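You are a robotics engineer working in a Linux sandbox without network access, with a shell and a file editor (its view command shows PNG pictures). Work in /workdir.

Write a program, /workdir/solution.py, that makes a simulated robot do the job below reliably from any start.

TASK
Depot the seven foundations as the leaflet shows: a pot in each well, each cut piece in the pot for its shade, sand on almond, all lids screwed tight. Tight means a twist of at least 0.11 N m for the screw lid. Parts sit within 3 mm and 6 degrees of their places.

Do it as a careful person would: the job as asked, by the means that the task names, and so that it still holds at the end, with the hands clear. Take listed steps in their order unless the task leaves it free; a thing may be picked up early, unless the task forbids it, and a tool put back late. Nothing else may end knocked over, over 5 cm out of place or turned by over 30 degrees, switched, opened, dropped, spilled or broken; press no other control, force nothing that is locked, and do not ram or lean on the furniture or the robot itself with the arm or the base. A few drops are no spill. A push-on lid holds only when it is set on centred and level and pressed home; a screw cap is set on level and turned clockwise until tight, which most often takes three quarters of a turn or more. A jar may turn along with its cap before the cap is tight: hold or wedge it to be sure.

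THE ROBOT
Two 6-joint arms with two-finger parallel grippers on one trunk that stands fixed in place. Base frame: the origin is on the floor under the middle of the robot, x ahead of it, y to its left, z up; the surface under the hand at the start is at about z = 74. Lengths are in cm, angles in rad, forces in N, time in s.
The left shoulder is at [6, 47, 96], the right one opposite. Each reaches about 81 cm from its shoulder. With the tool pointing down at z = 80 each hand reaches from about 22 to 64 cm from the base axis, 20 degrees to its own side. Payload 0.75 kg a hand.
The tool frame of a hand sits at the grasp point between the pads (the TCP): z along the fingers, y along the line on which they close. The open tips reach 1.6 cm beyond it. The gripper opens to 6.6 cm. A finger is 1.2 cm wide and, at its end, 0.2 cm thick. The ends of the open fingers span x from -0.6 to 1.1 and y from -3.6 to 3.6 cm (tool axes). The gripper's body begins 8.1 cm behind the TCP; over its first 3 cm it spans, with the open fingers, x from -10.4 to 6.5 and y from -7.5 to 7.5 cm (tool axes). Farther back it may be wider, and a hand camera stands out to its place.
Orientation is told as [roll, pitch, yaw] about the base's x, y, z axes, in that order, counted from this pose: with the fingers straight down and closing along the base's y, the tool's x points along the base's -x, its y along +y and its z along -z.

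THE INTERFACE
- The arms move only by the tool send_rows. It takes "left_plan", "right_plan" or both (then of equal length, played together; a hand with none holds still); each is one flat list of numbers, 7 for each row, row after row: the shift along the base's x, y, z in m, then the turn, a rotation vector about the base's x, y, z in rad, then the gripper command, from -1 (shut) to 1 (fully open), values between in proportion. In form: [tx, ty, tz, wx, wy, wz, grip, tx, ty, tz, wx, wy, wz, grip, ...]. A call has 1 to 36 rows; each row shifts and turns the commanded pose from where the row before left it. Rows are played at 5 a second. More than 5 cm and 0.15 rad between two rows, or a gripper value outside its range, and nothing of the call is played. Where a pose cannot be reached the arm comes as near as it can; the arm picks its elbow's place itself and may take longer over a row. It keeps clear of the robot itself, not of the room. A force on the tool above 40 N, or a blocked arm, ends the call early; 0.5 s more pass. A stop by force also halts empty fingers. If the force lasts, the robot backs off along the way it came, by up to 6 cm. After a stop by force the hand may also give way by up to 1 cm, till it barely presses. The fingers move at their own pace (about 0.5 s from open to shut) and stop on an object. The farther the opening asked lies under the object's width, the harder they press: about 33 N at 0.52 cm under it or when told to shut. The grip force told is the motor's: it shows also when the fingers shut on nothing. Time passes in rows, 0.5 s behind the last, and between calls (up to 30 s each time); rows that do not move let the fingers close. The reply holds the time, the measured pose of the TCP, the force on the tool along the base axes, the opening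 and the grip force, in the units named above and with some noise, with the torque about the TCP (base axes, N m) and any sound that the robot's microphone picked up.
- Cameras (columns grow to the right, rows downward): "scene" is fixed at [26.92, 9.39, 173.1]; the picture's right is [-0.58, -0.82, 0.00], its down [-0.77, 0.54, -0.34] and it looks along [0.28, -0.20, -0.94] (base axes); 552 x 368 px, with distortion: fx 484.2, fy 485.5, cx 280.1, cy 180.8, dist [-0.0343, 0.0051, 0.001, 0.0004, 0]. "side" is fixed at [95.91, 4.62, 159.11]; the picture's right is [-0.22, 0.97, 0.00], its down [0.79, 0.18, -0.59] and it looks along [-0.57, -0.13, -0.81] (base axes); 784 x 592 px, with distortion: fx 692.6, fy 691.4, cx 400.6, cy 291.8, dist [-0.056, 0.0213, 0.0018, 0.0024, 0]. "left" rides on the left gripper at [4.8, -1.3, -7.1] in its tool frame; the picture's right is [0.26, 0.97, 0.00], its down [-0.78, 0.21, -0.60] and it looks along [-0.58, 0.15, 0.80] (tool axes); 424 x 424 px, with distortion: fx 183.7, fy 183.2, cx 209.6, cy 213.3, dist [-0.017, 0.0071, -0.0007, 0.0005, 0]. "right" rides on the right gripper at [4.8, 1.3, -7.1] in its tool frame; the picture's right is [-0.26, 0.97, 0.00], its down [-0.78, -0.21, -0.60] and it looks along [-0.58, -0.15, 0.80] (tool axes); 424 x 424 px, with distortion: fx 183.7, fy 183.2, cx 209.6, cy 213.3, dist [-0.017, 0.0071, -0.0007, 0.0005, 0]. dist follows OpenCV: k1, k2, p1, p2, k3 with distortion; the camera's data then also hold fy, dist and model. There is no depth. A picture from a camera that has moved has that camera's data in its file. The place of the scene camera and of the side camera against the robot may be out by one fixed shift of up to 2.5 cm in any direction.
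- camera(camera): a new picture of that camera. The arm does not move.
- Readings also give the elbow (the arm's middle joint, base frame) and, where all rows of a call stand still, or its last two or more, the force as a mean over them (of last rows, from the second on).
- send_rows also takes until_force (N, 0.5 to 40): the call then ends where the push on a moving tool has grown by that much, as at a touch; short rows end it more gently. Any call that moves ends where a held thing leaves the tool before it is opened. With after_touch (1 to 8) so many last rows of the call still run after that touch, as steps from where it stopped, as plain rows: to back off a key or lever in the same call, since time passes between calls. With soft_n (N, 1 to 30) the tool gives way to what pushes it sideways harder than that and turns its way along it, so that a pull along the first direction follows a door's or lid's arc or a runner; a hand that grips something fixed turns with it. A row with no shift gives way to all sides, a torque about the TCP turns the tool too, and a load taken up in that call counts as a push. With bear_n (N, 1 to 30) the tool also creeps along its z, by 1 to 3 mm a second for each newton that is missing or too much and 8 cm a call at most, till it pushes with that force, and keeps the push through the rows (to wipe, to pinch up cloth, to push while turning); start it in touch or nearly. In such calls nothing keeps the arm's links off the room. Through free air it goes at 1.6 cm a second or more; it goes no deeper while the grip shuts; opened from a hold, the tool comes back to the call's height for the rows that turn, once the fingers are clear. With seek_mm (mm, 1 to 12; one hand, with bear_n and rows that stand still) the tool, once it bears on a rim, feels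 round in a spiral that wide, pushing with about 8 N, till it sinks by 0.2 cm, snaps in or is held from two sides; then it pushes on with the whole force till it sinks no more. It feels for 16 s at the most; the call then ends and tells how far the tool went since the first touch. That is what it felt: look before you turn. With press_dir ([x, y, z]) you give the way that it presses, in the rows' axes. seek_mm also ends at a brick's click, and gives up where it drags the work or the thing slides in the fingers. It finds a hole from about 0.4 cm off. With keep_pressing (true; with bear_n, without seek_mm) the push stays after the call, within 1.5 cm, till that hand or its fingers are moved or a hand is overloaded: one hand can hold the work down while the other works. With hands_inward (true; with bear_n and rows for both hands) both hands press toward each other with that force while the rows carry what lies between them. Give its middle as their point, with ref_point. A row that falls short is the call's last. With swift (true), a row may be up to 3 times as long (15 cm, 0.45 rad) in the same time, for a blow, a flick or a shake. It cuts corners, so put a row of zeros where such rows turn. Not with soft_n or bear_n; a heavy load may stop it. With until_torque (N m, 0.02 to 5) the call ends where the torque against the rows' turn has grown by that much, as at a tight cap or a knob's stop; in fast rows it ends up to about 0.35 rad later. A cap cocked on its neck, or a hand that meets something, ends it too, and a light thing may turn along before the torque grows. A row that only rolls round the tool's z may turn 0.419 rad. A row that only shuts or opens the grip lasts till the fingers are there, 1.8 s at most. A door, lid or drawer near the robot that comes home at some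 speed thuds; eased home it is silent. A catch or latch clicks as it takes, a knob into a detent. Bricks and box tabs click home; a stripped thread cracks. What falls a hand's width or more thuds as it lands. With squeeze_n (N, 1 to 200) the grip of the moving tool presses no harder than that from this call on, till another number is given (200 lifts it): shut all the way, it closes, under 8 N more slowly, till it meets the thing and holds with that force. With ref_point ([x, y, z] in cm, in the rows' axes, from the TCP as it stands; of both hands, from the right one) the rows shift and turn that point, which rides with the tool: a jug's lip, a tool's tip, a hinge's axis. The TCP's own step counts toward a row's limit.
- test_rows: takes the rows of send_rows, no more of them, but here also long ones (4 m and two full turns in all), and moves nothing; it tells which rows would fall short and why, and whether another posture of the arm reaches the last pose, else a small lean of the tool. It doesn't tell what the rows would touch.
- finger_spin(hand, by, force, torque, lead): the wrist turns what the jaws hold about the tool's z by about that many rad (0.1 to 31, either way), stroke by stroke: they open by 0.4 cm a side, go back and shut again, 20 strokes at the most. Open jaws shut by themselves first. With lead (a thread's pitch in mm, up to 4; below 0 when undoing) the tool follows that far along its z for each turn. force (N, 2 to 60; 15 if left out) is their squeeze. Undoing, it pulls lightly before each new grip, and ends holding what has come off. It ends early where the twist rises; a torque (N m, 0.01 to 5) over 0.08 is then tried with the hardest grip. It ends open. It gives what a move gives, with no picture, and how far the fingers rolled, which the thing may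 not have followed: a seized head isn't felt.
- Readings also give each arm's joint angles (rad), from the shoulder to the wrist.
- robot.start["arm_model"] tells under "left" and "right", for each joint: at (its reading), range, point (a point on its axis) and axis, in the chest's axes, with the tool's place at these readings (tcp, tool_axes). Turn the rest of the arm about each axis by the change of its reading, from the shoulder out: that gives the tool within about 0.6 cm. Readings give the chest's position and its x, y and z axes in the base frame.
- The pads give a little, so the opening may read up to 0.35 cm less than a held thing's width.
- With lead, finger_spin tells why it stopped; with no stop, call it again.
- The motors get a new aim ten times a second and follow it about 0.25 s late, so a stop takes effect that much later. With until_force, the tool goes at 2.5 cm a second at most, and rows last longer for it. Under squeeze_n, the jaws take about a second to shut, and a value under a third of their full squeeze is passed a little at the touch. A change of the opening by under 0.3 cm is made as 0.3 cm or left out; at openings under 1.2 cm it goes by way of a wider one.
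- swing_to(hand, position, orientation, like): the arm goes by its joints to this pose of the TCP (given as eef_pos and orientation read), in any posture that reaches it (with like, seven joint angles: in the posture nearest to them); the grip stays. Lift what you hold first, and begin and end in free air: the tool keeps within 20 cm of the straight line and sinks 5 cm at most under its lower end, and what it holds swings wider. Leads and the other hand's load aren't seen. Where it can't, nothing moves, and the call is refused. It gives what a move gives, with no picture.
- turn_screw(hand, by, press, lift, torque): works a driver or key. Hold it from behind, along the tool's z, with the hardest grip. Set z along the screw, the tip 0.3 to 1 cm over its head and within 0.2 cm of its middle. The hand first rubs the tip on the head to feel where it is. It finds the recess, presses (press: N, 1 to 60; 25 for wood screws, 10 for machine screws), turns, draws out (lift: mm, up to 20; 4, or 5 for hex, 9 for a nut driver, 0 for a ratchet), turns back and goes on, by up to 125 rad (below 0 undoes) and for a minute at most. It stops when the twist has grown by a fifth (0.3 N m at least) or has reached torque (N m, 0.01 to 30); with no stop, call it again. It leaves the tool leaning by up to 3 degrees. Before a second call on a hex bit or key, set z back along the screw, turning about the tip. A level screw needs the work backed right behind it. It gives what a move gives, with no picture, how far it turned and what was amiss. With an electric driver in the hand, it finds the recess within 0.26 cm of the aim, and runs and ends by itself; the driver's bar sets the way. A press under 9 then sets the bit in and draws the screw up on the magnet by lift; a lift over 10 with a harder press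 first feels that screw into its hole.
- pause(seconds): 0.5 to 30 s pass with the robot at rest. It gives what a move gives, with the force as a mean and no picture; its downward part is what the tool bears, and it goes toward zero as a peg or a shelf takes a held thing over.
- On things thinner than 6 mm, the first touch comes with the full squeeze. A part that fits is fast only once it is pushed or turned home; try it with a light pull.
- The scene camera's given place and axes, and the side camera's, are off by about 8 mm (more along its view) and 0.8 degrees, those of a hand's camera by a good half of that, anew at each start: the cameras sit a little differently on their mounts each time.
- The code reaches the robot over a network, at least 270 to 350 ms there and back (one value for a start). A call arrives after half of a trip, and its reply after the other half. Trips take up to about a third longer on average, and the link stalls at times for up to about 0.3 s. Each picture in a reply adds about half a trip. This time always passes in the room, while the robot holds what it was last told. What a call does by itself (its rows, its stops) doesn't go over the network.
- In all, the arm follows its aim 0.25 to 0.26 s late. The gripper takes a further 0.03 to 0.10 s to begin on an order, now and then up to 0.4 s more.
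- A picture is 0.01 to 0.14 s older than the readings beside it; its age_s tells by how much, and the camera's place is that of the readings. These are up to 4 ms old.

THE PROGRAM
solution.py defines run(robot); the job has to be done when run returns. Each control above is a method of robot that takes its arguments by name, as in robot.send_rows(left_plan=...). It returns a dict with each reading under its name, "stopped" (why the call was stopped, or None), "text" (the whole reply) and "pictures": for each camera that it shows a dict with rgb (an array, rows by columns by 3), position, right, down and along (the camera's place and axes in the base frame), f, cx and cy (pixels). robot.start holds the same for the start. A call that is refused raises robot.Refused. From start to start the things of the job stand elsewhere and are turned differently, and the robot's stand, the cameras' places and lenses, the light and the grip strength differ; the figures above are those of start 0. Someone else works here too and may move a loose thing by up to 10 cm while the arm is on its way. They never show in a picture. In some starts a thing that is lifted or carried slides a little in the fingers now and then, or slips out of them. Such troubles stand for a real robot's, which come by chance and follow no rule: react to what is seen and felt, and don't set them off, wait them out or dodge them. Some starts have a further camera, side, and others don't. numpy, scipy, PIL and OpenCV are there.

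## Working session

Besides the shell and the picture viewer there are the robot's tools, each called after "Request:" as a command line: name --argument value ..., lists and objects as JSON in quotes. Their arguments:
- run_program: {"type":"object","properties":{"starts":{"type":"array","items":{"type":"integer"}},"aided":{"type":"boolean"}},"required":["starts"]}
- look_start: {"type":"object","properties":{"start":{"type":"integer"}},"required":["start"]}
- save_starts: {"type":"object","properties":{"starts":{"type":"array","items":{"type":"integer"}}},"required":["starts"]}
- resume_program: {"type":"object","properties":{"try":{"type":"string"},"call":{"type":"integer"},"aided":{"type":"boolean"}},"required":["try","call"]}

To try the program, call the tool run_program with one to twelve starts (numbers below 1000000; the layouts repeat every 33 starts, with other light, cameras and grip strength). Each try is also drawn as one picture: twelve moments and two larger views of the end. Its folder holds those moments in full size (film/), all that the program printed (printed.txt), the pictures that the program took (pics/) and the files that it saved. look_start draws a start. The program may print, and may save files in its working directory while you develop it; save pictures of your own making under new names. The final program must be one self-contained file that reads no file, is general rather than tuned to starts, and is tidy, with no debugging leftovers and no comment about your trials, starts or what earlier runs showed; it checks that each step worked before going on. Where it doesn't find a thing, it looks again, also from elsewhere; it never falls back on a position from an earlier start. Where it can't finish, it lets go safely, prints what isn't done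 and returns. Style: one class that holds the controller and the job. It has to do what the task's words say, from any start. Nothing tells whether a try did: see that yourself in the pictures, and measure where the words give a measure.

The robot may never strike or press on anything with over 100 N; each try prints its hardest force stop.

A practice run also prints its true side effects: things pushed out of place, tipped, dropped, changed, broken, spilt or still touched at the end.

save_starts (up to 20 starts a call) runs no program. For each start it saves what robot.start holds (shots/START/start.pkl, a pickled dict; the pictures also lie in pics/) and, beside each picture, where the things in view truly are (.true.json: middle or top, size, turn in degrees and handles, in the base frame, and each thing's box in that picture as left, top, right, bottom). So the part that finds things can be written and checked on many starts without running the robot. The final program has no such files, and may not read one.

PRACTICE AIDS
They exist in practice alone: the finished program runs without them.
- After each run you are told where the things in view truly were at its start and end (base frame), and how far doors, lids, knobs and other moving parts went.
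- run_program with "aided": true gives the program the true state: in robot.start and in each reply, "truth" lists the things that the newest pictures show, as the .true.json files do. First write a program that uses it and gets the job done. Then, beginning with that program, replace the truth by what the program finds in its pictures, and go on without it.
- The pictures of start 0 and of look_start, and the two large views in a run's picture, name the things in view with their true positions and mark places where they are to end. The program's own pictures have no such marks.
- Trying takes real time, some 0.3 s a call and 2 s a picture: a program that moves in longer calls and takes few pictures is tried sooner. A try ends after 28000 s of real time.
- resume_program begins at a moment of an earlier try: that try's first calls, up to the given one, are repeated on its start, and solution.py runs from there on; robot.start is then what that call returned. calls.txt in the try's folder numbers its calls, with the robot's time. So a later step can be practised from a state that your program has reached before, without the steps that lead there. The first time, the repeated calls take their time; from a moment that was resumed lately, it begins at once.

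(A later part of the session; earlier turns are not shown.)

```bash
cd /workdir; sed -n 218,445p src/d_job.py
```

```text
            return False
        print("   grip", arm.width, arm.reply[arm.name + "_grip_force"], twist_between(self.tool(arm), tool)[:3], round(self.stretch(arm, tool), 1))  #DBG
        arm.held, arm.hold = thing, inv(self.tool(arm)) @ thing.pose @ plan.skew
        arm.hold[1, 3] -= middle_of(kind, arm.hold)[1]
        arm.grasp = arm.hold
        self.move(arm, shifted(self.tool(arm), 2.0 * Z), hold=2)
        if kind is POT:
            self.check_hold(arm)
        return True

    def check_hold(self, arm, view=None):
        """Measure how the held thing sits in the fingers."""
        view, kind = view or self.look(arm), arm.held.kind
        grasp = self.tool(arm) @ arm.grasp
        doubt = spread(0.15, 0.03) if kind is POT else spread((0.15, 0.15, 0.005), 0.002)
        fit = refine(view, kind, grasp, doubt, 0.4)
        print("   hold", round(fit.score, 2), fit.twist[:3])  #DBG
        self.note("hold", view, kind, fit.pose, grasp)  #DBG
        if fit.score > kind.clear:
            arm.hold = inv(self.tool(arm)) @ fit.pose

    def held_pose(self, arm):
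        return self.tool(arm) @ arm.hold

    def bring(self, arm, goal, height):
        """Carry the held thing to the given height above the goal."""
        self.travel(arm, shifted(goal, height * Z) @ inv(arm.hold))

    def let_go(self, arm, rest=None, rise=3.0):
        thing, arm.held = arm.held, None
        thing.pose = self.held_pose(arm)
        self.play(arm, [arm.q if rest is None else rest], width=thing.kind.width + 0.7, free=False, lead=False)
        if arm.width < thing.kind.width + 0.3:
            self.play(arm, [], free=False)
        print("   let go", twist_between(thing.pose, self.held_pose(arm)), arm.width, arm.reply[arm.name + "_grip_force"])  #DBG
        self.note("open", self.hand_view(arm), thing.kind, self.held_pose(arm))  #DBG
        self.move(arm, shifted(self.tool(arm), rise * Z), hold=2)

    def put_down(self, arm, goal):
        thing = arm.held
        self.bring(arm, goal, 1.5)
        self.check_hold(arm)
        self.move(arm, shifted(goal, -0.1 * Z) @ inv(arm.hold), step=0.7, hold=1, free=False)
        self.let_go(arm)
        thing.pose = resting(thing.kind, thing.pose[:3, 3], yaw_of(thing.pose))

    def set_aside(self, arm):
        """Put the held thing down on the nearest free place of the mat that this grip can reach, or else right here."""
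        thing = arm.held
        self.move(arm, self.within_reach(arm, shifted(self.tool(arm), 2.0 * Z)), hold=2)
        here, yaw = self.held_pose(arm)[:3, 3], yaw_of(self.held_pose(arm))
        goals = (pose(spot, turn((yaw + change) * Z)) for spot in sorted(self.free_spots(thing), key=lambda spot: norm(spot - here))
                 for change in sorted(ANY_TURN[::2], key=abs))
        goals = (goal for goal in goals if self.comfort(arm, goal @ inv(arm.hold), thing.kind.width + 0.8, [thing]) is not None)
        self.put_down(arm, next(goals, resting(thing.kind, here, yaw)))

    def back_off(self, arm, width):
        """Open the fingers beyond the width and draw the hand up."""
        arm.held = None
        self.play(arm, [arm.q], then=max(arm.width, width) + 0.7, hold=1, free=False)
        self.move(arm, self.within_reach(arm, shifted(self.tool(arm), 4 * Z)), hold=2)

    def note_placed(self, arm, thing, well):
        """Note a piece as lying in the well's pot or a lid as sitting on it.  The next look at it checks that."""
        thing.loose = False
        if thing.kind is LID:
            well.lid, thing.pose = thing, shifted(well.pot.pose, (POT_HEIGHT - LID_START) * Z)
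        else:
            well.lookout = arm, self.tool(arm)
            well.pieces.append(thing)

    def recover(self, thing):
        """Clear the hand and look for the thing that was lost.  A piece found nowhere else may still be on its stick."""
        arm, carried = self.active, self.active.held
        print("LOST", thing and thing.kind.name, "held" if arm.held else "", self.tool(arm)[:3, 3], arm.width, "call", self.robot.n)  #DBG
        self.failed_grips = []
        if carried:
            carried.pose, arm.held = self.held_pose(arm), None
            self.play(arm, [], hold=5, free=False)
            if arm.width > carried.kind.width - 0.6:
                arm.held = carried
                return self.set_aside(arm)
        self.back_off(arm, thing.kind.width if thing else 0)
        for well in self.wells:
            if carried and carried.kind is not POT and well.pot and not well.lid and norm((carried.pose - well.pose)[:2, 3]) < 1:
                return self.note_placed(arm, carried, well)
        if thing:
            self.things = [other for other in self.things if other is not thing]
            self.search(thing.kind, thing.pose[:3, 3])
            if self.missing(thing.kind) and not carried and on_stick(thing):
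                self.things.append(thing)

    # ------------------------------------------------------------ pots

    def insert_pot(self, arm, goal):
        """Dip one corner into the well, push it into the well's corner, then level the pot and lower it."""
        inward = np.sign(arm.base[:3, 3] - goal[:3, 3]) * (1, 1, 0)
        corner = goal[:3, 3] + POT_HALF * inward

        def slanted(slant, push, height):
            frame = nudge(goal, np.r_[push * inward + height * Z, slant * np.cross(Z, inward)], corner)
            return frame @ inv(arm.hold)

        self.travel(arm, slanted(0.1, -0.25, WELL_DEPTH + 0.9))
        view = self.look(arm)
        self.note("over", view, POT, self.held_pose(arm))  #DBG
        self.move(arm, slanted(0.1, -0.25, WELL_DEPTH + 0.2), hold=2)
        self.settle(arm, slanted(0.1, -0.25, WELL_DEPTH + 0.2), 0.12, 0.15, 0.02)
        for stage in ((0.1, -0.25, WELL_DEPTH - 0.5), (0.1, 0.25, WELL_DEPTH - 0.6), (0, 0.2, -0.1), (0, 0, -0.2)):
            self.move(arm, slanted(*stage), step=0.4, hold=1, free=False)
        error = twist_between(goal, self.held_pose(arm))
        print("   inserted", error)  #DBG
        return error[2] < 0.3

    @staticmethod
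    def holds_pot(views, well):
        """Whether the views show a pot in a well that had none so far.  If so, it is noted."""
        fit = find_neck(best_views(views, well.pose[:3, 3], 2), on_white(POT), well.pose)
        if not well.pot: print("   neck", well.shade, round(fit.score, 2), fit.matched, fit.twist[:2])  #DBG
        if well.pot or fit.score < 0.8 or fit.matched < 25:
            return False
        well.pot = Record(kind=POT, pose=fit.pose, loose=False)
        return True

    def place_pot(self, well):
        if well.pot:
            return True
        plan = self.fetch(POT, well.pose, -1)
        if not self.insert_pot(plan.arm, plan.goal):
            self.set_aside(plan.arm)
            return False
        self.let_go(plan.arm)
        view = self.look(plan.arm)
        self.note("placed", view, POT, well.pose)  #DBG
        if not self.holds_pot([view], well):
            raise self.Lost(plan.thing)
        self.things = [well.pot if thing is plan.thing else thing for thing in self.things]
        return True

    # ------------------------------------------------------------ pieces

    def look_round(self, well):
        """Views of a pot from above and from two sides where the fingers do not hide it."""
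        arm, above = well.lookout
        width, neck = 2 * PIECE_RADIUS + 0.7, carry(well.pose, LID_RIM[0] + POT_HEIGHT * Z)
        self.take_turn(arm)
        self.travel(arm, above, width=width)
        views = [self.look(arm)]
        sides = [tool for tool in (shifted(above, shift) for shift in circle(5.5, 16)[0])
                 if self.reaches(arm, tool) and self.room(carry(tool, hand_points(width))) > 0.8
                 and in_sight(views[0], project(altered(views[0], pose=tool @ arm.mount), neck)).mean() > 0.8]
        for tool in max(itertools.combinations(sides, 2), key=lambda pair: norm(pair[0] - pair[1]), default=sides):
            self.travel(arm, tool)
            views.append(self.look(arm))
        return views

    @staticmethod
    def fit_contents(views, well):
        """Fit a pot's neck, and the top of each piece in it as if none lay on it."""
        neck = find_neck(views, POT, well.pose)
        seats = well.pose[2, 3] + POT_FLOOR + np.cumsum([0] + [lower.kind.height for lower in well.pieces[:-1]])
        faces = [find_face(views, piece.kind, pose((*neck.pose[:2, 3], seat))) for piece, seat in zip(well.pieces, seats)]
        return Record(neck=neck, faces=faces, seat=seats[-1], score=neck.share + faces[-1].share + 0.2 * len(views))

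    def examine(self, well):
        """Measure a pot and the top piece in it, leaving out a view that disagrees with the others."""
        piece, views = well.pieces[-1], self.look_round(well)
        fits = [self.fit_contents(some, well) for some in (views, *itertools.combinations(views, 2))]
        best = max(fits, key=lambda fit: fit.score)
        well.pot.pose, piece.pose = pose((*best.neck.pose[:2, 3], well.pose[2, 3])), pose((*best.faces[-1].pose[:2, 3], best.seat))
        print("   piece", piece.kind.name, len(views), [round(fit.score, 2) for fit in fits], [round(fit.share, 2) for fit in best.faces], (piece.pose - well.pot.pose)[:2, 3], "pot", best.neck.twist[:2], self.offsets(well))  #DBG
        for view in views: self.note("examine", view, piece.kind, piece.pose, well.pot.pose)  #DBG
        face = project(views[0], carry(piece.pose, PIECE_RIM[0] / 2 + piece.kind.height * Z))
        if np.median(warmth(sample(views[0].rgb, face))) < 15 or fits[0].faces[0].share > fits[0].faces[-1].share + 0.05:
            raise self.Lost(well.pieces.pop())

    def slide(self, arm, well, shift):
        """Slide the pieces in a pot, with the shut fingertips resting lightly on their top."""
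        piece = well.pieces[-1]
        ignore, top = [well.pot, *well.pieces], piece.pose[2, 3] + piece.kind.height
        stances = ((self.stance(arm, piece.kind, piece.pose, lean, 0, ignore, FIRM_REACH), lean) for lean in UPRIGHT)
        yaw, lean = next((stance for stance in stances if stance[0] is not None), (None, None))
        if yaw is None:
            return
        fingers = hand_points(0) @ pointing(yaw, lean).T
        lowest = fingers[:, 2].min()
        inside = fingers[fingers[:, 2] < lowest + well.pose[2, 3] + POT_HEIGHT - top + 0.1]
        skid = turn(self.bearing(arm, piece.pose[:3, 3]) * Z) @ (SKID * X)
        start = well.pot.pose[:3, 3] - (inside.min(0) + inside.max(0) + shift) / 2 - skid
        touch, shift = pose((*start[:2], top - lowest), pointing(yaw, lean)), shift - skid
        arm.hold = inv(touch) @ pose((*well.pot.pose[:2, 3], top))
        self.travel(arm, shifted(touch, 2.0 * Z), width=0)
        self.look(arm)
        self.move(arm, shifted(touch, 1.1 * Z), step=0.7, hold=2)
        self.settle(arm, shifted(touch, 1.0 * Z), 0.06, 0.2, 0.03)
        self.move(arm, shifted(touch, 0.4 * Z), step=0.5, hold=2)
        pressed = self.joints(arm, shifted(touch, -0.2 * Z))
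        self.move(arm, shifted(touch, -0.2 * Z), step=0.3, hold=1, free=False)
        goal = self.held_pose(arm)[:3, 3] + shift
        print("      touch", round(np.degrees(lean)), twist_between(touch, self.tool(arm))[:3], arm.reply[arm.name + "_ft_force"], "shift", shift)  #DBG
        for _ in range(10):
            miss = goal - self.held_pose(arm)[:3, 3]
            if miss @ shift < 0.04 * norm(shift):
                break
            pressed[3:5] += 0.6 * self.reach_step(arm, miss)[0]
            self.play(arm, [pressed], free=False)
        print("      slid", _, goal - self.held_pose(arm)[:3, 3], arm.reply[arm.name + "_ft_force"], "call", self.robot.n)  #DBG
        self.move(arm, shifted(self.tool(arm), 2.0 * Z), step=1.0, hold=2)

    def centre(self, well):
        """Check that the pieces lie in the middle of their pot, and slide them there if not."""
        piece = well.pieces[-1]
        self.examine(well)
        for _ in range(4):
            shift = np.mean([(well.pot.pose - each.pose)[:3, 3] for each in well.pieces], 0) * (1, 1, 0)
            if norm(shift) < CENTRED:
                break
            before = piece.pose
            self.slide(well.lookout[0], well, shift)
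            self.examine(well)
            for lower in well.pieces[:-1]:
                lower.pose = shifted(lower.pose, (piece.pose - before)[:3, 3])

    def drop_piece(self, kind, well):
        """Lower the piece into the pot's neck as far as the fingers allow and release it there."""
        rim = well.pose[2, 3] + POT_HEIGHT
        plan = self.fetch(kind, shifted(well.pose, (POT_HEIGHT - 0.2) * Z), 0, [well.pot, *well.pieces])
        arm, piece = plan.arm, plan.thing
```

```bash
cd /workdir; cat src/c_ctl.py; cat src/z_rec.py; cat e12.py
```

```text
class Depotter:
    """Controls both arms and does the job."""

    class Lost(Exception):
        """A move was stopped, or the thing given as the argument is not where it was thought to be."""

    def __init__(self, robot):
        self.robot = robot
        self.arms = [self.make_arm(name) for name in ("left", "right")]
        self.left, self.right = self.arms
        self.active = self.left
        self.things = [Record(kind=kind, pose=pose((STICK_X, y, PIECE_Z)), loose=True) for y, kind in zip(STICK_Y, PIECES)]
        self.wells = [Record(pose=pose((0, y, PALETTE_Z - WELL_DEPTH)), shade=shade, due=[kind], pot=None, pieces=[],
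                             lookout=None, lid=None, set_ons=0, turned=0.0, twists=[0.0], tight=False)
                      for y, shade, kind in zip(WELL_Y, SHADES, PIECES)]
        self.wells[-1].due.append(PIECES[-1])
        self.failed_grips, self.trouble = [], None

    # ------------------------------------------------------------ arm model

    def make_arm(self, name):
        start = self.robot.start
        shoulder = np.array(start["arm_model"][name]["point"][1]) + start["chest position"]
        arm = Record(name=name, shoulder=shoulder, base=pose(shoulder), grip=OPEN, held=None, parked=False, reply=start,
                     mount=pose(MOUNT[name][:3], turn(MOUNT[name][3:])), errors=np.zeros(24),
                     error_covariance=ERROR_PRIOR,
                     lag=np.r_[np.zeros(6), SAG, FRICTION_BAND, np.zeros(6)], balance=np.ones(3, np.float32),
                     lag_covariance=np.diag(np.r_[AIM_DOUBT, SAG_DOUBT, 0.3 * FRICTION_BAND, [0.003] * 6] ** 2))
        self.read(arm, start)
        arm.aim = forward(arm.q - self.lag_terms(arm.q, np.zeros(6)) @ arm.lag[6:])
        return arm

    @staticmethod
    def read(arm, reply):
        axes = Rotation.from_euler("xyz", reply[arm.name + "_orientation"]).as_matrix() @ DOWN
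        arm.q = backward(pose(np.array(reply[arm.name + "_eef_pos"]) - arm.shoulder, axes))
        arm.width = reply[arm.name + "_gripper_width"]

    @staticmethod
    def tool(arm, q=None, errors=None):
        """True pose of the tool.  The errors are joint offsets and twists of the shoulder, the hand and the result."""
        offsets, shoulder, hand, local = (arm.errors if errors is None else errors).reshape(4, 6)
        return nudge(nudge(arm.base, shoulder) @ forward((arm.q if q is None else q) + offsets) @ nudge(np.eye(4), hand), local)

    @staticmethod
    def joints(arm, tool):
        offsets, shoulder, hand, local = arm.errors.reshape(4, 6)
        return backward(inv(nudge(arm.base, shoulder)) @ nudge(tool, -local) @ inv(nudge(np.eye(4), hand))) - offsets

    @staticmethod
    def from_platform(arm, q):
        """Distance of the hand from the robot's shelf, as it is read and as it truly is."""
        hands = [carry(forward(angles), OPEN_HAND) + arm.shoulder for angles in (q, q + arm.errors[:6])]
        return above_block(np.concatenate(hands), PLATFORM, PLATFORM_Z).min()

    def reaches(self, arm, tool, reach=REACH):
        if norm(wrist_of(tool) - arm.base[:3, 3] - arm.errors[6:9]) > reach + 1.5:
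            return False
        q = self.joints(arm, tool)
        return bool(norm(wrist_of(forward(q))) < reach and (q > JOINT_LOW).all() and (q < JOINT_HIGH).all()
                    and self.from_platform(arm, q) > 0.8)

    # ------------------------------------------------------------ motion

    @staticmethod
    def lag_terms(q, side):
        """How sag under the hand's weight, friction and drift add to each commanded joint angle."""
        heights = [carry(forward(q + step), -10 * Z)[2] for step in np.r_[np.zeros((1, 6)), 1e-4 * np.eye(6)]]
        return np.c_[np.diag((heights[0] - np.array(heights[1:])) / 1e-4), -np.diag(side), np.eye(6)]

    def learn_lag(self, arm, start, side):
        """Update the lag model, whose first part corrects the known aim, from where the joints came to rest."""
        moved = arm.q - start
        side = np.where((side == 0) & (np.abs(moved) > 0.002), np.sign(moved), side)
        aimed = backward(arm.aim)
        by_aim = inv(jacobian(forward, aimed))
        by_aim[:, 3:] = by_aim[:, 3:] @ arm.aim[:3, :3]
        terms = np.c_[by_aim, self.lag_terms(arm.q, side)][side != 0]
        arm.lag_covariance[18:, 18:] += np.eye(6) * (0.003 ** 2 * norm(moved) + 0.0002 ** 2)
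        noise = (0.002 ** 2 * np.eye(6) + by_aim @ AIM_JITTER @ by_aim.T)[side != 0][:, side != 0]
        surprise = (arm.q - aimed)[side != 0] - terms @ arm.lag
        size = surprise @ np.linalg.solve(terms @ arm.lag_covariance @ terms.T + noise, surprise)
        self.robot.stat("lag", arm.name, size, side, surprise, norm(moved))  #DBG
        if size > 60: print("      SHORT", round(size), surprise, side, "call", self.robot.n)  #DBG
        lost = np.diag(np.r_[2 * AIM_DOUBT, np.zeros(18)] ** 2) * (size > 60)
        arm.lag_covariance += lost
        gain = arm.lag_covariance @ terms.T @ inv(terms @ arm.lag_covariance @ terms.T + noise)
        arm.lag = arm.lag + gain @ surprise
        arm.lag_covariance = arm.lag_covariance - gain @ terms @ arm.lag_covariance + lost
        arm.aim = shifted(arm.aim, arm.lag[:3]) @ pose(rotation=turn(arm.lag[3:6]))
        arm.lag[:6] = 0

    @staticmethod
    def lose_aim(arm):
        """After a stop the robot goes on from about where it is."""
        arm.aim = forward(arm.q)
        arm.lag_covariance[:6, :6] += np.diag((2 * AIM_DOUBT) ** 2)

    def play(self, arm, path, width=None, hold=0, then=None, free=True, lead=True, **options):
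        """Follow a list of joint vectors, leading each joint by its lag, and stand for hold rows.

        The fingers go to width on the way and to then at the end.  Free tells that the hand touches nothing.
        """
        arm.grip = arm.grip if width is None else min(width, OPEN)
        start, here, side, rows = arm.q, arm.q, np.zeros(6), []
        before = self.tool(arm)
        for q in path:
            moving = np.abs(q - here) > 0.0007
            side, here = (np.where(moving, np.sign(q - here), side), np.where(moving, q, here)) if lead else (side, q)
            step = twist_between(arm.aim, forward(here - self.lag_terms(here, side) @ arm.lag[6:]))
            count = int(max(norm(step[:3]) / 4.8, norm(step[3:]) / 0.145)) + 1
            row = np.round(step / count / ROW_UNITS, 4)
            rows += [[*row, 2 * arm.grip / OPEN - 1]] * count
            arm.aim = nudge(arm.aim, count * row * ROW_UNITS)
        arm.grip = arm.grip if then is None else min(then, OPEN)
        rows += [[0] * 6 + [2 * arm.grip / OPEN - 1]] * max(hold, not rows)
        for first in range(0, len(rows), 36):
            plan = [float(value) for row in rows[first:first + 36] for value in row]
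            try:
                arm.reply = self.robot.send_rows(**{arm.name + "_plan": plan}, **options)
            except self.robot.Refused:
                arm.reply = {**arm.reply, "stopped": "refused"}
            if arm.reply["stopped"]:
                break
        self.read(arm, arm.reply)
        self.forget_local_error(arm, twist_between(before, self.tool(arm)))
        stop = arm.reply["stopped"] or ""
        if stop:
            print("      STOPPED", stop[:150], arm.width, "call", self.robot.n)  #DBG
            self.lose_aim(arm)
        elif free and hold:
            self.learn_lag(arm, start, side)
        if arm.held and (stop or arm.width < arm.held.kind.width - 0.6):
            raise self.Lost(arm.held)
        if stop and "until_torque" not in options:
            raise self.Lost(None)

    @staticmethod
    def forget_local_error(arm, travel):
        keep = np.r_[np.ones(18), np.full(6, np.exp(-norm(travel[:3]) / 15 - norm(travel[3:]) / 1.0))]
        arm.errors = arm.errors * keep
        arm.error_covariance = arm.error_covariance * np.outer(keep, keep)
        arm.error_covariance[18:, 18:] += np.diag(LOCAL_ERROR ** 2 * (1 - keep[18:] ** 2))

    @staticmethod
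    def fractions(twist, step, ease):
        """Stations along a stretch, closer together toward its end if it is to be eased."""
        length = max(norm(twist[:3]) / step, norm(twist[3:]) / (0.035 * step))
        stations = np.linspace(0, 1, int(length * (1.6 if ease else 1)) + 2)[1:]
        return np.sin(stations * np.pi / 2) if ease else stations

    def line(self, arm, targets, step=2.0, start=None):
        """Joint path along straight lines through the target poses."""
        path, start = [], self.tool(arm) if start is None else start
        for index, target in enumerate(targets):
            twist = twist_between(start, target)
            if norm(twist) < 1e-6:
                continue
            path += [self.joints(arm, nudge(start, part * twist))
                     for part in self.fractions(twist, step, index == len(targets) - 1)]
            start = target
        return path

    def sweep(self, arm, start, end, step=3.6):
        """Joint path between two poses on which the wrist goes straight."""
        first, last = self.joints(arm, start), self.joints(arm, end)
        wrists = wrist_of(forward(first)), wrist_of(forward(last))
        size = np.r_[wrists[1] - wrists[0], np.abs(last - first)[3:].max(), 0, 0]
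        return [np.r_[arm_angles(wrists[0] + part * size[:3]), (first + part * (last - first))[3:]]
                for part in self.fractions(size, step, True)]

    def move(self, arm, *targets, step=2.0, **options):
        self.play(arm, self.line(arm, targets, step), **options)

    def settle(self, arm, target, level, height, angle, tries=6, free=True):
        """Bring the fingertips to the target within the given limits, moving as few joints as will do."""
        limits = np.array([level, level, height, angle, angle, angle])
        for _ in range(tries):
            error = twist_between(self.tool(arm) @ pose(TIP), target @ pose(TIP)) / limits
            if np.abs(error).max() < 1:
                return True
            effect = jacobian(lambda q: self.tool(arm, q) @ pose(TIP), arm.q) / limits[:, None]
            for joints in ([3, 4, 5], [2, 3, 4, 5], [0, 2, 3, 4, 5], [0, 1, 2, 3, 4, 5]):
                step = np.linalg.lstsq(effect[:, joints], error, rcond=None)[0]
                if np.abs(effect[:, joints] @ step - error).max() < 0.7:
                    break
            self.robot.stat("settle", arm.name, error * limits, joints)  #DBG
            self.play(arm, [arm.q + np.eye(6)[:, joints] @ step], hold=2, free=free)
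        return False

    def reach_step(self, arm, miss):
        """The turns of the forearm and the wrist that shift what is held sideways, and that of the shoulder for its height."""
        effect = jacobian(lambda q: self.tool(arm, q) @ arm.hold, arm.q)
        return np.linalg.solve(effect[:2, 3:5], miss[:2]), miss[2] / effect[2, 1]

    def ease(self, arm, goal, level, heights, tries, check=None):
        """Let the joints creep till the held thing's foot is over the goal and between the two heights.

        The wrist centres it.  The shoulder sets its height, pushed too gently to slip and only while it is well
        centred.  Now and then check may measure the goal anew.  Returns the joints at which the arm rests, or None.
        """
        rest = arm.q.copy()
        for count in range(tries):
            if check and count % 6 == 5:
                goal = check()
            miss = goal - self.held_pose(arm)[:3, 3]
            aside, too_low, too_high = norm(miss[:2]), -miss[2] < heights[0], -miss[2] > heights[1]
            self.robot.stat("ease", arm.name, miss, arm.q, 0)  #DBG
            if aside < level and not (too_low or too_high) and count >= 2:
                return rest
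            if norm(miss) > 1:
                break
            step, sink = self.reach_step(arm, miss)
            push = 0.8 * arm.lag[13] + 0.4 * max(abs(sink) - 0.005, 0)
            wanted = too_low or too_high and aside < max(1.5 * level, -miss[2] - 0.15)
            rest[3:5] += 0.3 * step
            self.play(arm, [rest + wanted * np.sign(sink) * push * np.eye(6)[1]], hold=int(wanted), free=False, lead=False)
            rest[1] = arm.q[1]
        return None

    def room(self, points, ignore=()):
        """Least distance of the points from all that stands on the table.  The leaflet is never close beside a thing."""
        beside = [4.5 - norm(points - thing.pose[:3, 3], axis=1) for thing in ignore if thing]
        gaps = [above_block(points, RACK, RACK_Z), np.max([from_leaflet(points), *beside], 0)]
        gaps += [above_post(points, np.array([STICK_X, y]), STICK_RADIUS, STICK_Z) for y in STICK_Y]
        gaps += [from_thing(points, thing.kind, thing.pose) for thing in self.things
                 if not any(thing is other for other in ignore)]
        return float(np.min(gaps))

    @staticmethod
    def headroom(points):
        """Least height of the points above the table, the mat and the palette."""
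        return float(np.min([points[:, 2] - TABLE_Z, above_block(points, MAT, MAT_Z),
                             above_block(points, np.add(PALETTE, (-0.7, 0.7, -0.7, 0.7)), PALETTE_Z)]))

    def load_points(self, arm):
        points = hand_points(arm.width)
        return np.r_[points, hull_of(arm.held.kind, arm.hold)] if arm.held else points

    def travel(self, arm, target, **options):
        """Go to a pose in free air by the lowest way that clears everything."""
        start, points = self.tool(arm), self.load_points(arm)

        def clearance(q):
            swept = carry(self.tool(arm, q), points)
            return min(self.room(swept, [arm.held]), self.headroom(swept), self.from_platform(arm, q))

        at_ends = min(clearance(arm.q), clearance(self.joints(arm, target)))
        far = norm((target - start)[:2, 3]) > 8
        for rise in (0, 2, 4, 6, 8, 11, 14)[int(far):]:
            height = min(start[2, 3], target[2, 3]) + rise
            first, last = (self.within_reach(arm, shifted(end, max(height - end[2, 3], 0) * Z)) for end in (start, target))
            if all(clearance(q) > min(1.5, at_ends + rise / 2 - 0.1) for q in self.sweep(arm, first, last, 1.5)):
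                break
        path = self.line(arm, [first]) + self.sweep(arm, first, last) + self.line(arm, [target], start=last)
        self.play(arm, path, **{"hold": 2, **options})

    def within_reach(self, arm, tool):
        """The pose, drawn toward the shoulder if it lies too far out."""
        outward = wrist_of(tool) - arm.base[:3, 3] - arm.errors[6:9]
        return shifted(tool, -outward * max(1 - (REACH + 0.5) / norm(outward), 0) * (1, 1, 0))

    # ------------------------------------------------------------ calibration

    def picture(self, name):
        return make_view(self.robot.camera(camera=name)["pictures"][name])

    def hand_view(self, arm, view=None, q=None):
        """The hand camera's picture at its pose in the work frame, with the fingers masked."""
        view = view or self.picture(arm.name)
        view = hide(altered(view, pose=arm.mount, rgb=view.rgb * arm.balance), finger_hulls(arm.width), 2)
        return altered(view, pose=self.tool(arm, q) @ arm.mount)

    def doubt(self, arm, q=None):
        """How the tool's pose depends on the arm's errors, and its covariance."""
        sensitivity = jacobian(lambda errors: self.tool(arm, q, errors), arm.errors)
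        return sensitivity, sensitivity @ arm.error_covariance @ sensitivity.T

    def correct(self, arm, fit, q=None, slack=spread(0.01, 0.0005)):
        """Update the arm's errors from the fit, about the TCP, of a body whose place is known."""
        sensitivity, covariance = self.doubt(arm, q)
        noise = inv(fit.information + inv(spread(10.0, 1.0)))
        gain = arm.error_covariance @ sensitivity.T @ inv(covariance + noise + slack)
        arm.errors = arm.errors - gain @ noise @ fit.evidence
        arm.error_covariance = arm.error_covariance - gain @ sensitivity @ arm.error_covariance

    def register(self, arm, view, q=None, search=False):
        """Correct the arm's model by where the view shows the fixture.  Returns the corrected view."""
        covariance, pivot = self.doubt(arm, q)[1], self.tool(arm, q)[:3, 3]
        if search:
            found = search_fixture(view, np.zeros(2), 9, np.radians([-6, -3, 0, 3, 6]), np.radians([-4, 0, 4]))
            fit = fit_edges([view], fixture_edges, found.pose, spread(2.0, 0.08), (2, 1.5), pivot)
            fit.evidence = fit.information @ twist_between(pose(pivot), fit.pose @ pose(pivot))
        else:
            bare = hide(view, [hull_of(thing.kind, self.tool(arm) @ arm.hold if thing is arm.held else thing.pose)
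                               for thing in self.things])
            doubt = 25 * np.sqrt(np.trace(covariance[:3, :3])) + 200 * np.sqrt(np.trace(covariance[3:, 3:]))
            reaches = [reach for reach in (10, 7, 5, 4) if reach < 2 * doubt] + [3, 2, 1.5]
            fit = fit_edges([bare], fixture_edges, np.eye(4), 4 * covariance, reaches, pivot)
        view.fit = fit  #DBG
        registered = fit.matched >= (150 if search else 30) and fit.share >= (0.6 if search else 0.45)
        if registered:
            self.correct(arm, fit, q)
        return altered(view, pose=self.tool(arm, q) @ arm.mount, registered=registered)

    def look(self, arm):
        return self.register(arm, self.hand_view(arm))

    def find_fixture(self):
        """Set the work frame from the first camera that shows the fixture.  Returns whether one does."""
        for name in ("scene", "side", "left", "right"):
            if name in self.robot.start["pictures"]:
                tilts = np.radians([-4, 0, 4] if name in MOUNT else [0])
                fit = search_fixture(self.picture(name), np.array([48.0, 0.0]), 28, np.radians(np.arange(-45, 46, 3)), tilts)
                print("fixture", name, round(fit.share, 2), fit.matched)  #DBG
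                if fit.share > 0.4 and fit.matched > 120:
                    work = pose(carry(fit.pose, PALETTE_Z * Z) * (1, 1, 0), turn(yaw_of(fit.pose) * Z))
                    for arm in self.arms:
                        arm.base = inv(work) @ pose(arm.shoulder)
                    return True
        for arm in self.arms:
            self.play(arm, self.sweep(arm, self.tool(arm), arm.base @ PARKED), hold=2)
        return False

    def park(self, arm):
        if not arm.parked:
            self.travel(arm, arm.base @ PARKED, hold=0)
            arm.parked = True

    def take_turn(self, arm):
        """Clear the table for this arm."""
        self.park(self.right if arm is self.left else self.left)
        self.active, arm.parked = arm, False

    def survey_poses(self, arm):
        """Poses from which the hand camera sees the fixture and this arm's half of the table."""
        side = 1 if arm is self.left else -1
        for x, y, z, yaw, lean in ((-13, 9, 93, 0, 0), (-17, 8, 90, -45, 10), (-8, 12, 88, -80, 10), (-4, 22, 92, -90, 0),
                                   (-19, 27, 93, -15, 0), (-4, 29, 93, -15, 0), (8, 27, 94, -20, 15), (-3, 12, 86, -10, 15)):
            options = (pose((x - back, side * (y + back), z), pointing(np.radians(side * yaw), np.radians(lean)))
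                       for back in range(15))
            yield next(tool for tool in options if self.reaches(arm, tool))

    def calibrate(self, arm):
        """Tour the survey poses; find the camera's mount from the fingers and the arm's errors from the fixture.

        Returns the views, or none if too few of them show the fixture.
        """
        self.take_turn(arm)
        arm.errors, arm.error_covariance = np.zeros(24), ERROR_PRIOR
        shots, registered = [], 0
        for target in self.survey_poses(arm):
            self.play(arm, self.sweep(arm, self.tool(arm), target), width=OPEN, hold=3)
            shots.append((self.picture(arm.name), arm.q))
        fingers = find_fingers([view for view, _ in shots], arm.mount)
        arm.mount = inv(fingers.pose) @ arm.mount
        print(arm.name, "fingers", fingers.matched, round(fingers.share, 2), end=" | ")  #DBG
        for view, q in shots:
            view = self.register(arm, self.hand_view(arm, view, q), q, search=registered < 3)
            registered += view.registered
            self.forget_local_error(arm, np.full(6, 100.0))
            print(view.fit.matched, round(view.fit.share, 2), end="; " if q is not arm.q else "\n")  #DBG
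        if registered < 4:
            return []
        arm.balance = arm.balance * white_balance([self.hand_view(arm, view, q) for view, q in shots])
        return [self.hand_view(arm, view, q) for view, q in shots]


import pickle, traceback, base64, zlib, copy
KINDS = {k.name: k for k in (POT, LID, *PIECES)}
class Rec:
    def __init__(s, robot):
        s.r = robot; s.start = robot.start; s.Refused = robot.Refused; s.log = []; s.n = 0; s.truth = robot.start.get('truth')
    def stat(s, *a): KEEP.setdefault('stat', []).append((s.n, *a))
    def __getattr__(s, name):
        def call(**kw):
            out = getattr(s.r, name)(**kw); s.n += 1
            s.truth = out.get('truth') or s.truth
            if 'ound' in out.get('text', '') and name != 'camera': print('      SOUND', s.n, [l for l in out['text'].split('\n') if 'ound' in l])
            s.log.append((name, kw, {k: v for k, v in out.items() if k not in ('pictures', 'text')})); return out
        return call
KEEP = {'notes': [], 'ckpt': {}}
def _note(self, label, view, kind=None, frame=None, extra=None):
    small = altered(view, rgb=cv2.imencode('.png', np.clip(view.rgb / self.active.balance if label != 'survey' else view.rgb, 0, 255).round().astype(np.uint8))[1], grey=None, hidden=np.packbits(view.hidden), balance=self.active.balance if label != 'survey' else 1.0,
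                    truth=self.robot.truth, tool=self.tool(self.active), arm=self.active.name, extra=extra, width=self.active.width)
    KEEP['notes'].append((label, small, kind and kind.name, frame, self.robot.n))
class _P(pickle.Pickler):
    def persistent_id(s, o): return next((n for n, k in KINDS.items() if o is k), None)
class _U(pickle.Unpickler):
    def persistent_load(s, n): return KINDS[n]
def _checkpoint(self, label):
    import io; f = io.BytesIO(); _P(f).dump({k: v for k, v in vars(self).items() if k != 'robot'})
    KEEP['ckpt'][label] = (self.robot.n, f.getvalue()); print('== checkpoint', label, self.robot.n)
def _offsets(self, well):
    tr = self.robot.truth
    if not tr: return ''
    c = well.pose[:2, 3] - self.left.base[:2, 3] + self.left.shoulder[:2]; out = []
    pot = [t for t in tr if 'pot' in t['name'] and norm(np.array(t['centre'][:2]) - c) < 3]
    for p in well.pieces:
        pc = [t for t in tr if p.kind.name in t['name']]
        out.append('%d,%d' % tuple(np.round(10 * (np.array(pc[0]['centre'][:2]) - pot[0]['centre'][:2]))) + ('t%d' % pc[0]['tilt'] if pc[0]['tilt'] else '') if pc and pot else '-')
    return 'TRUE ' + '/'.join(out)
Depotter.offsets = _offsets
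Depotter.note = _note; Depotter.checkpoint = _checkpoint
def restore(robot):
    import io; d = Depotter.__new__(Depotter); n, state = pickle.loads(zlib.decompress(base64.b64decode(STATE)))
    vars(d).update(_U(io.BytesIO(state)).load()); d.robot = robot; robot.n = n
    for w in d.wells: vars(w).setdefault("twists", [0.0]); vars(w).setdefault("set_ons", 0)
    return d
np.set_printoptions(precision=2, suppress=True, linewidth=200)
def run(robot):
    rec = Rec(robot); KEEP['truth'] = rec.truth
    import io, contextlib; out = io.StringIO()
    try:
        with contextlib.redirect_stdout(out):
            try: main(rec, KEEP)
            except Exception: traceback.print_exc(file=out)
    finally:
        open('out.txt', 'w').write(out.getvalue()); print('\n'.join(out.getvalue().split('\n')[-TAIL:]))
        pickle.dump(rec.log, open('log.pkl', 'wb')); pickle.dump(KEEP, open('keep.pkl', 'wb'))


TAIL = 2
def main(robot, keep):
    Depotter(robot).work()
```

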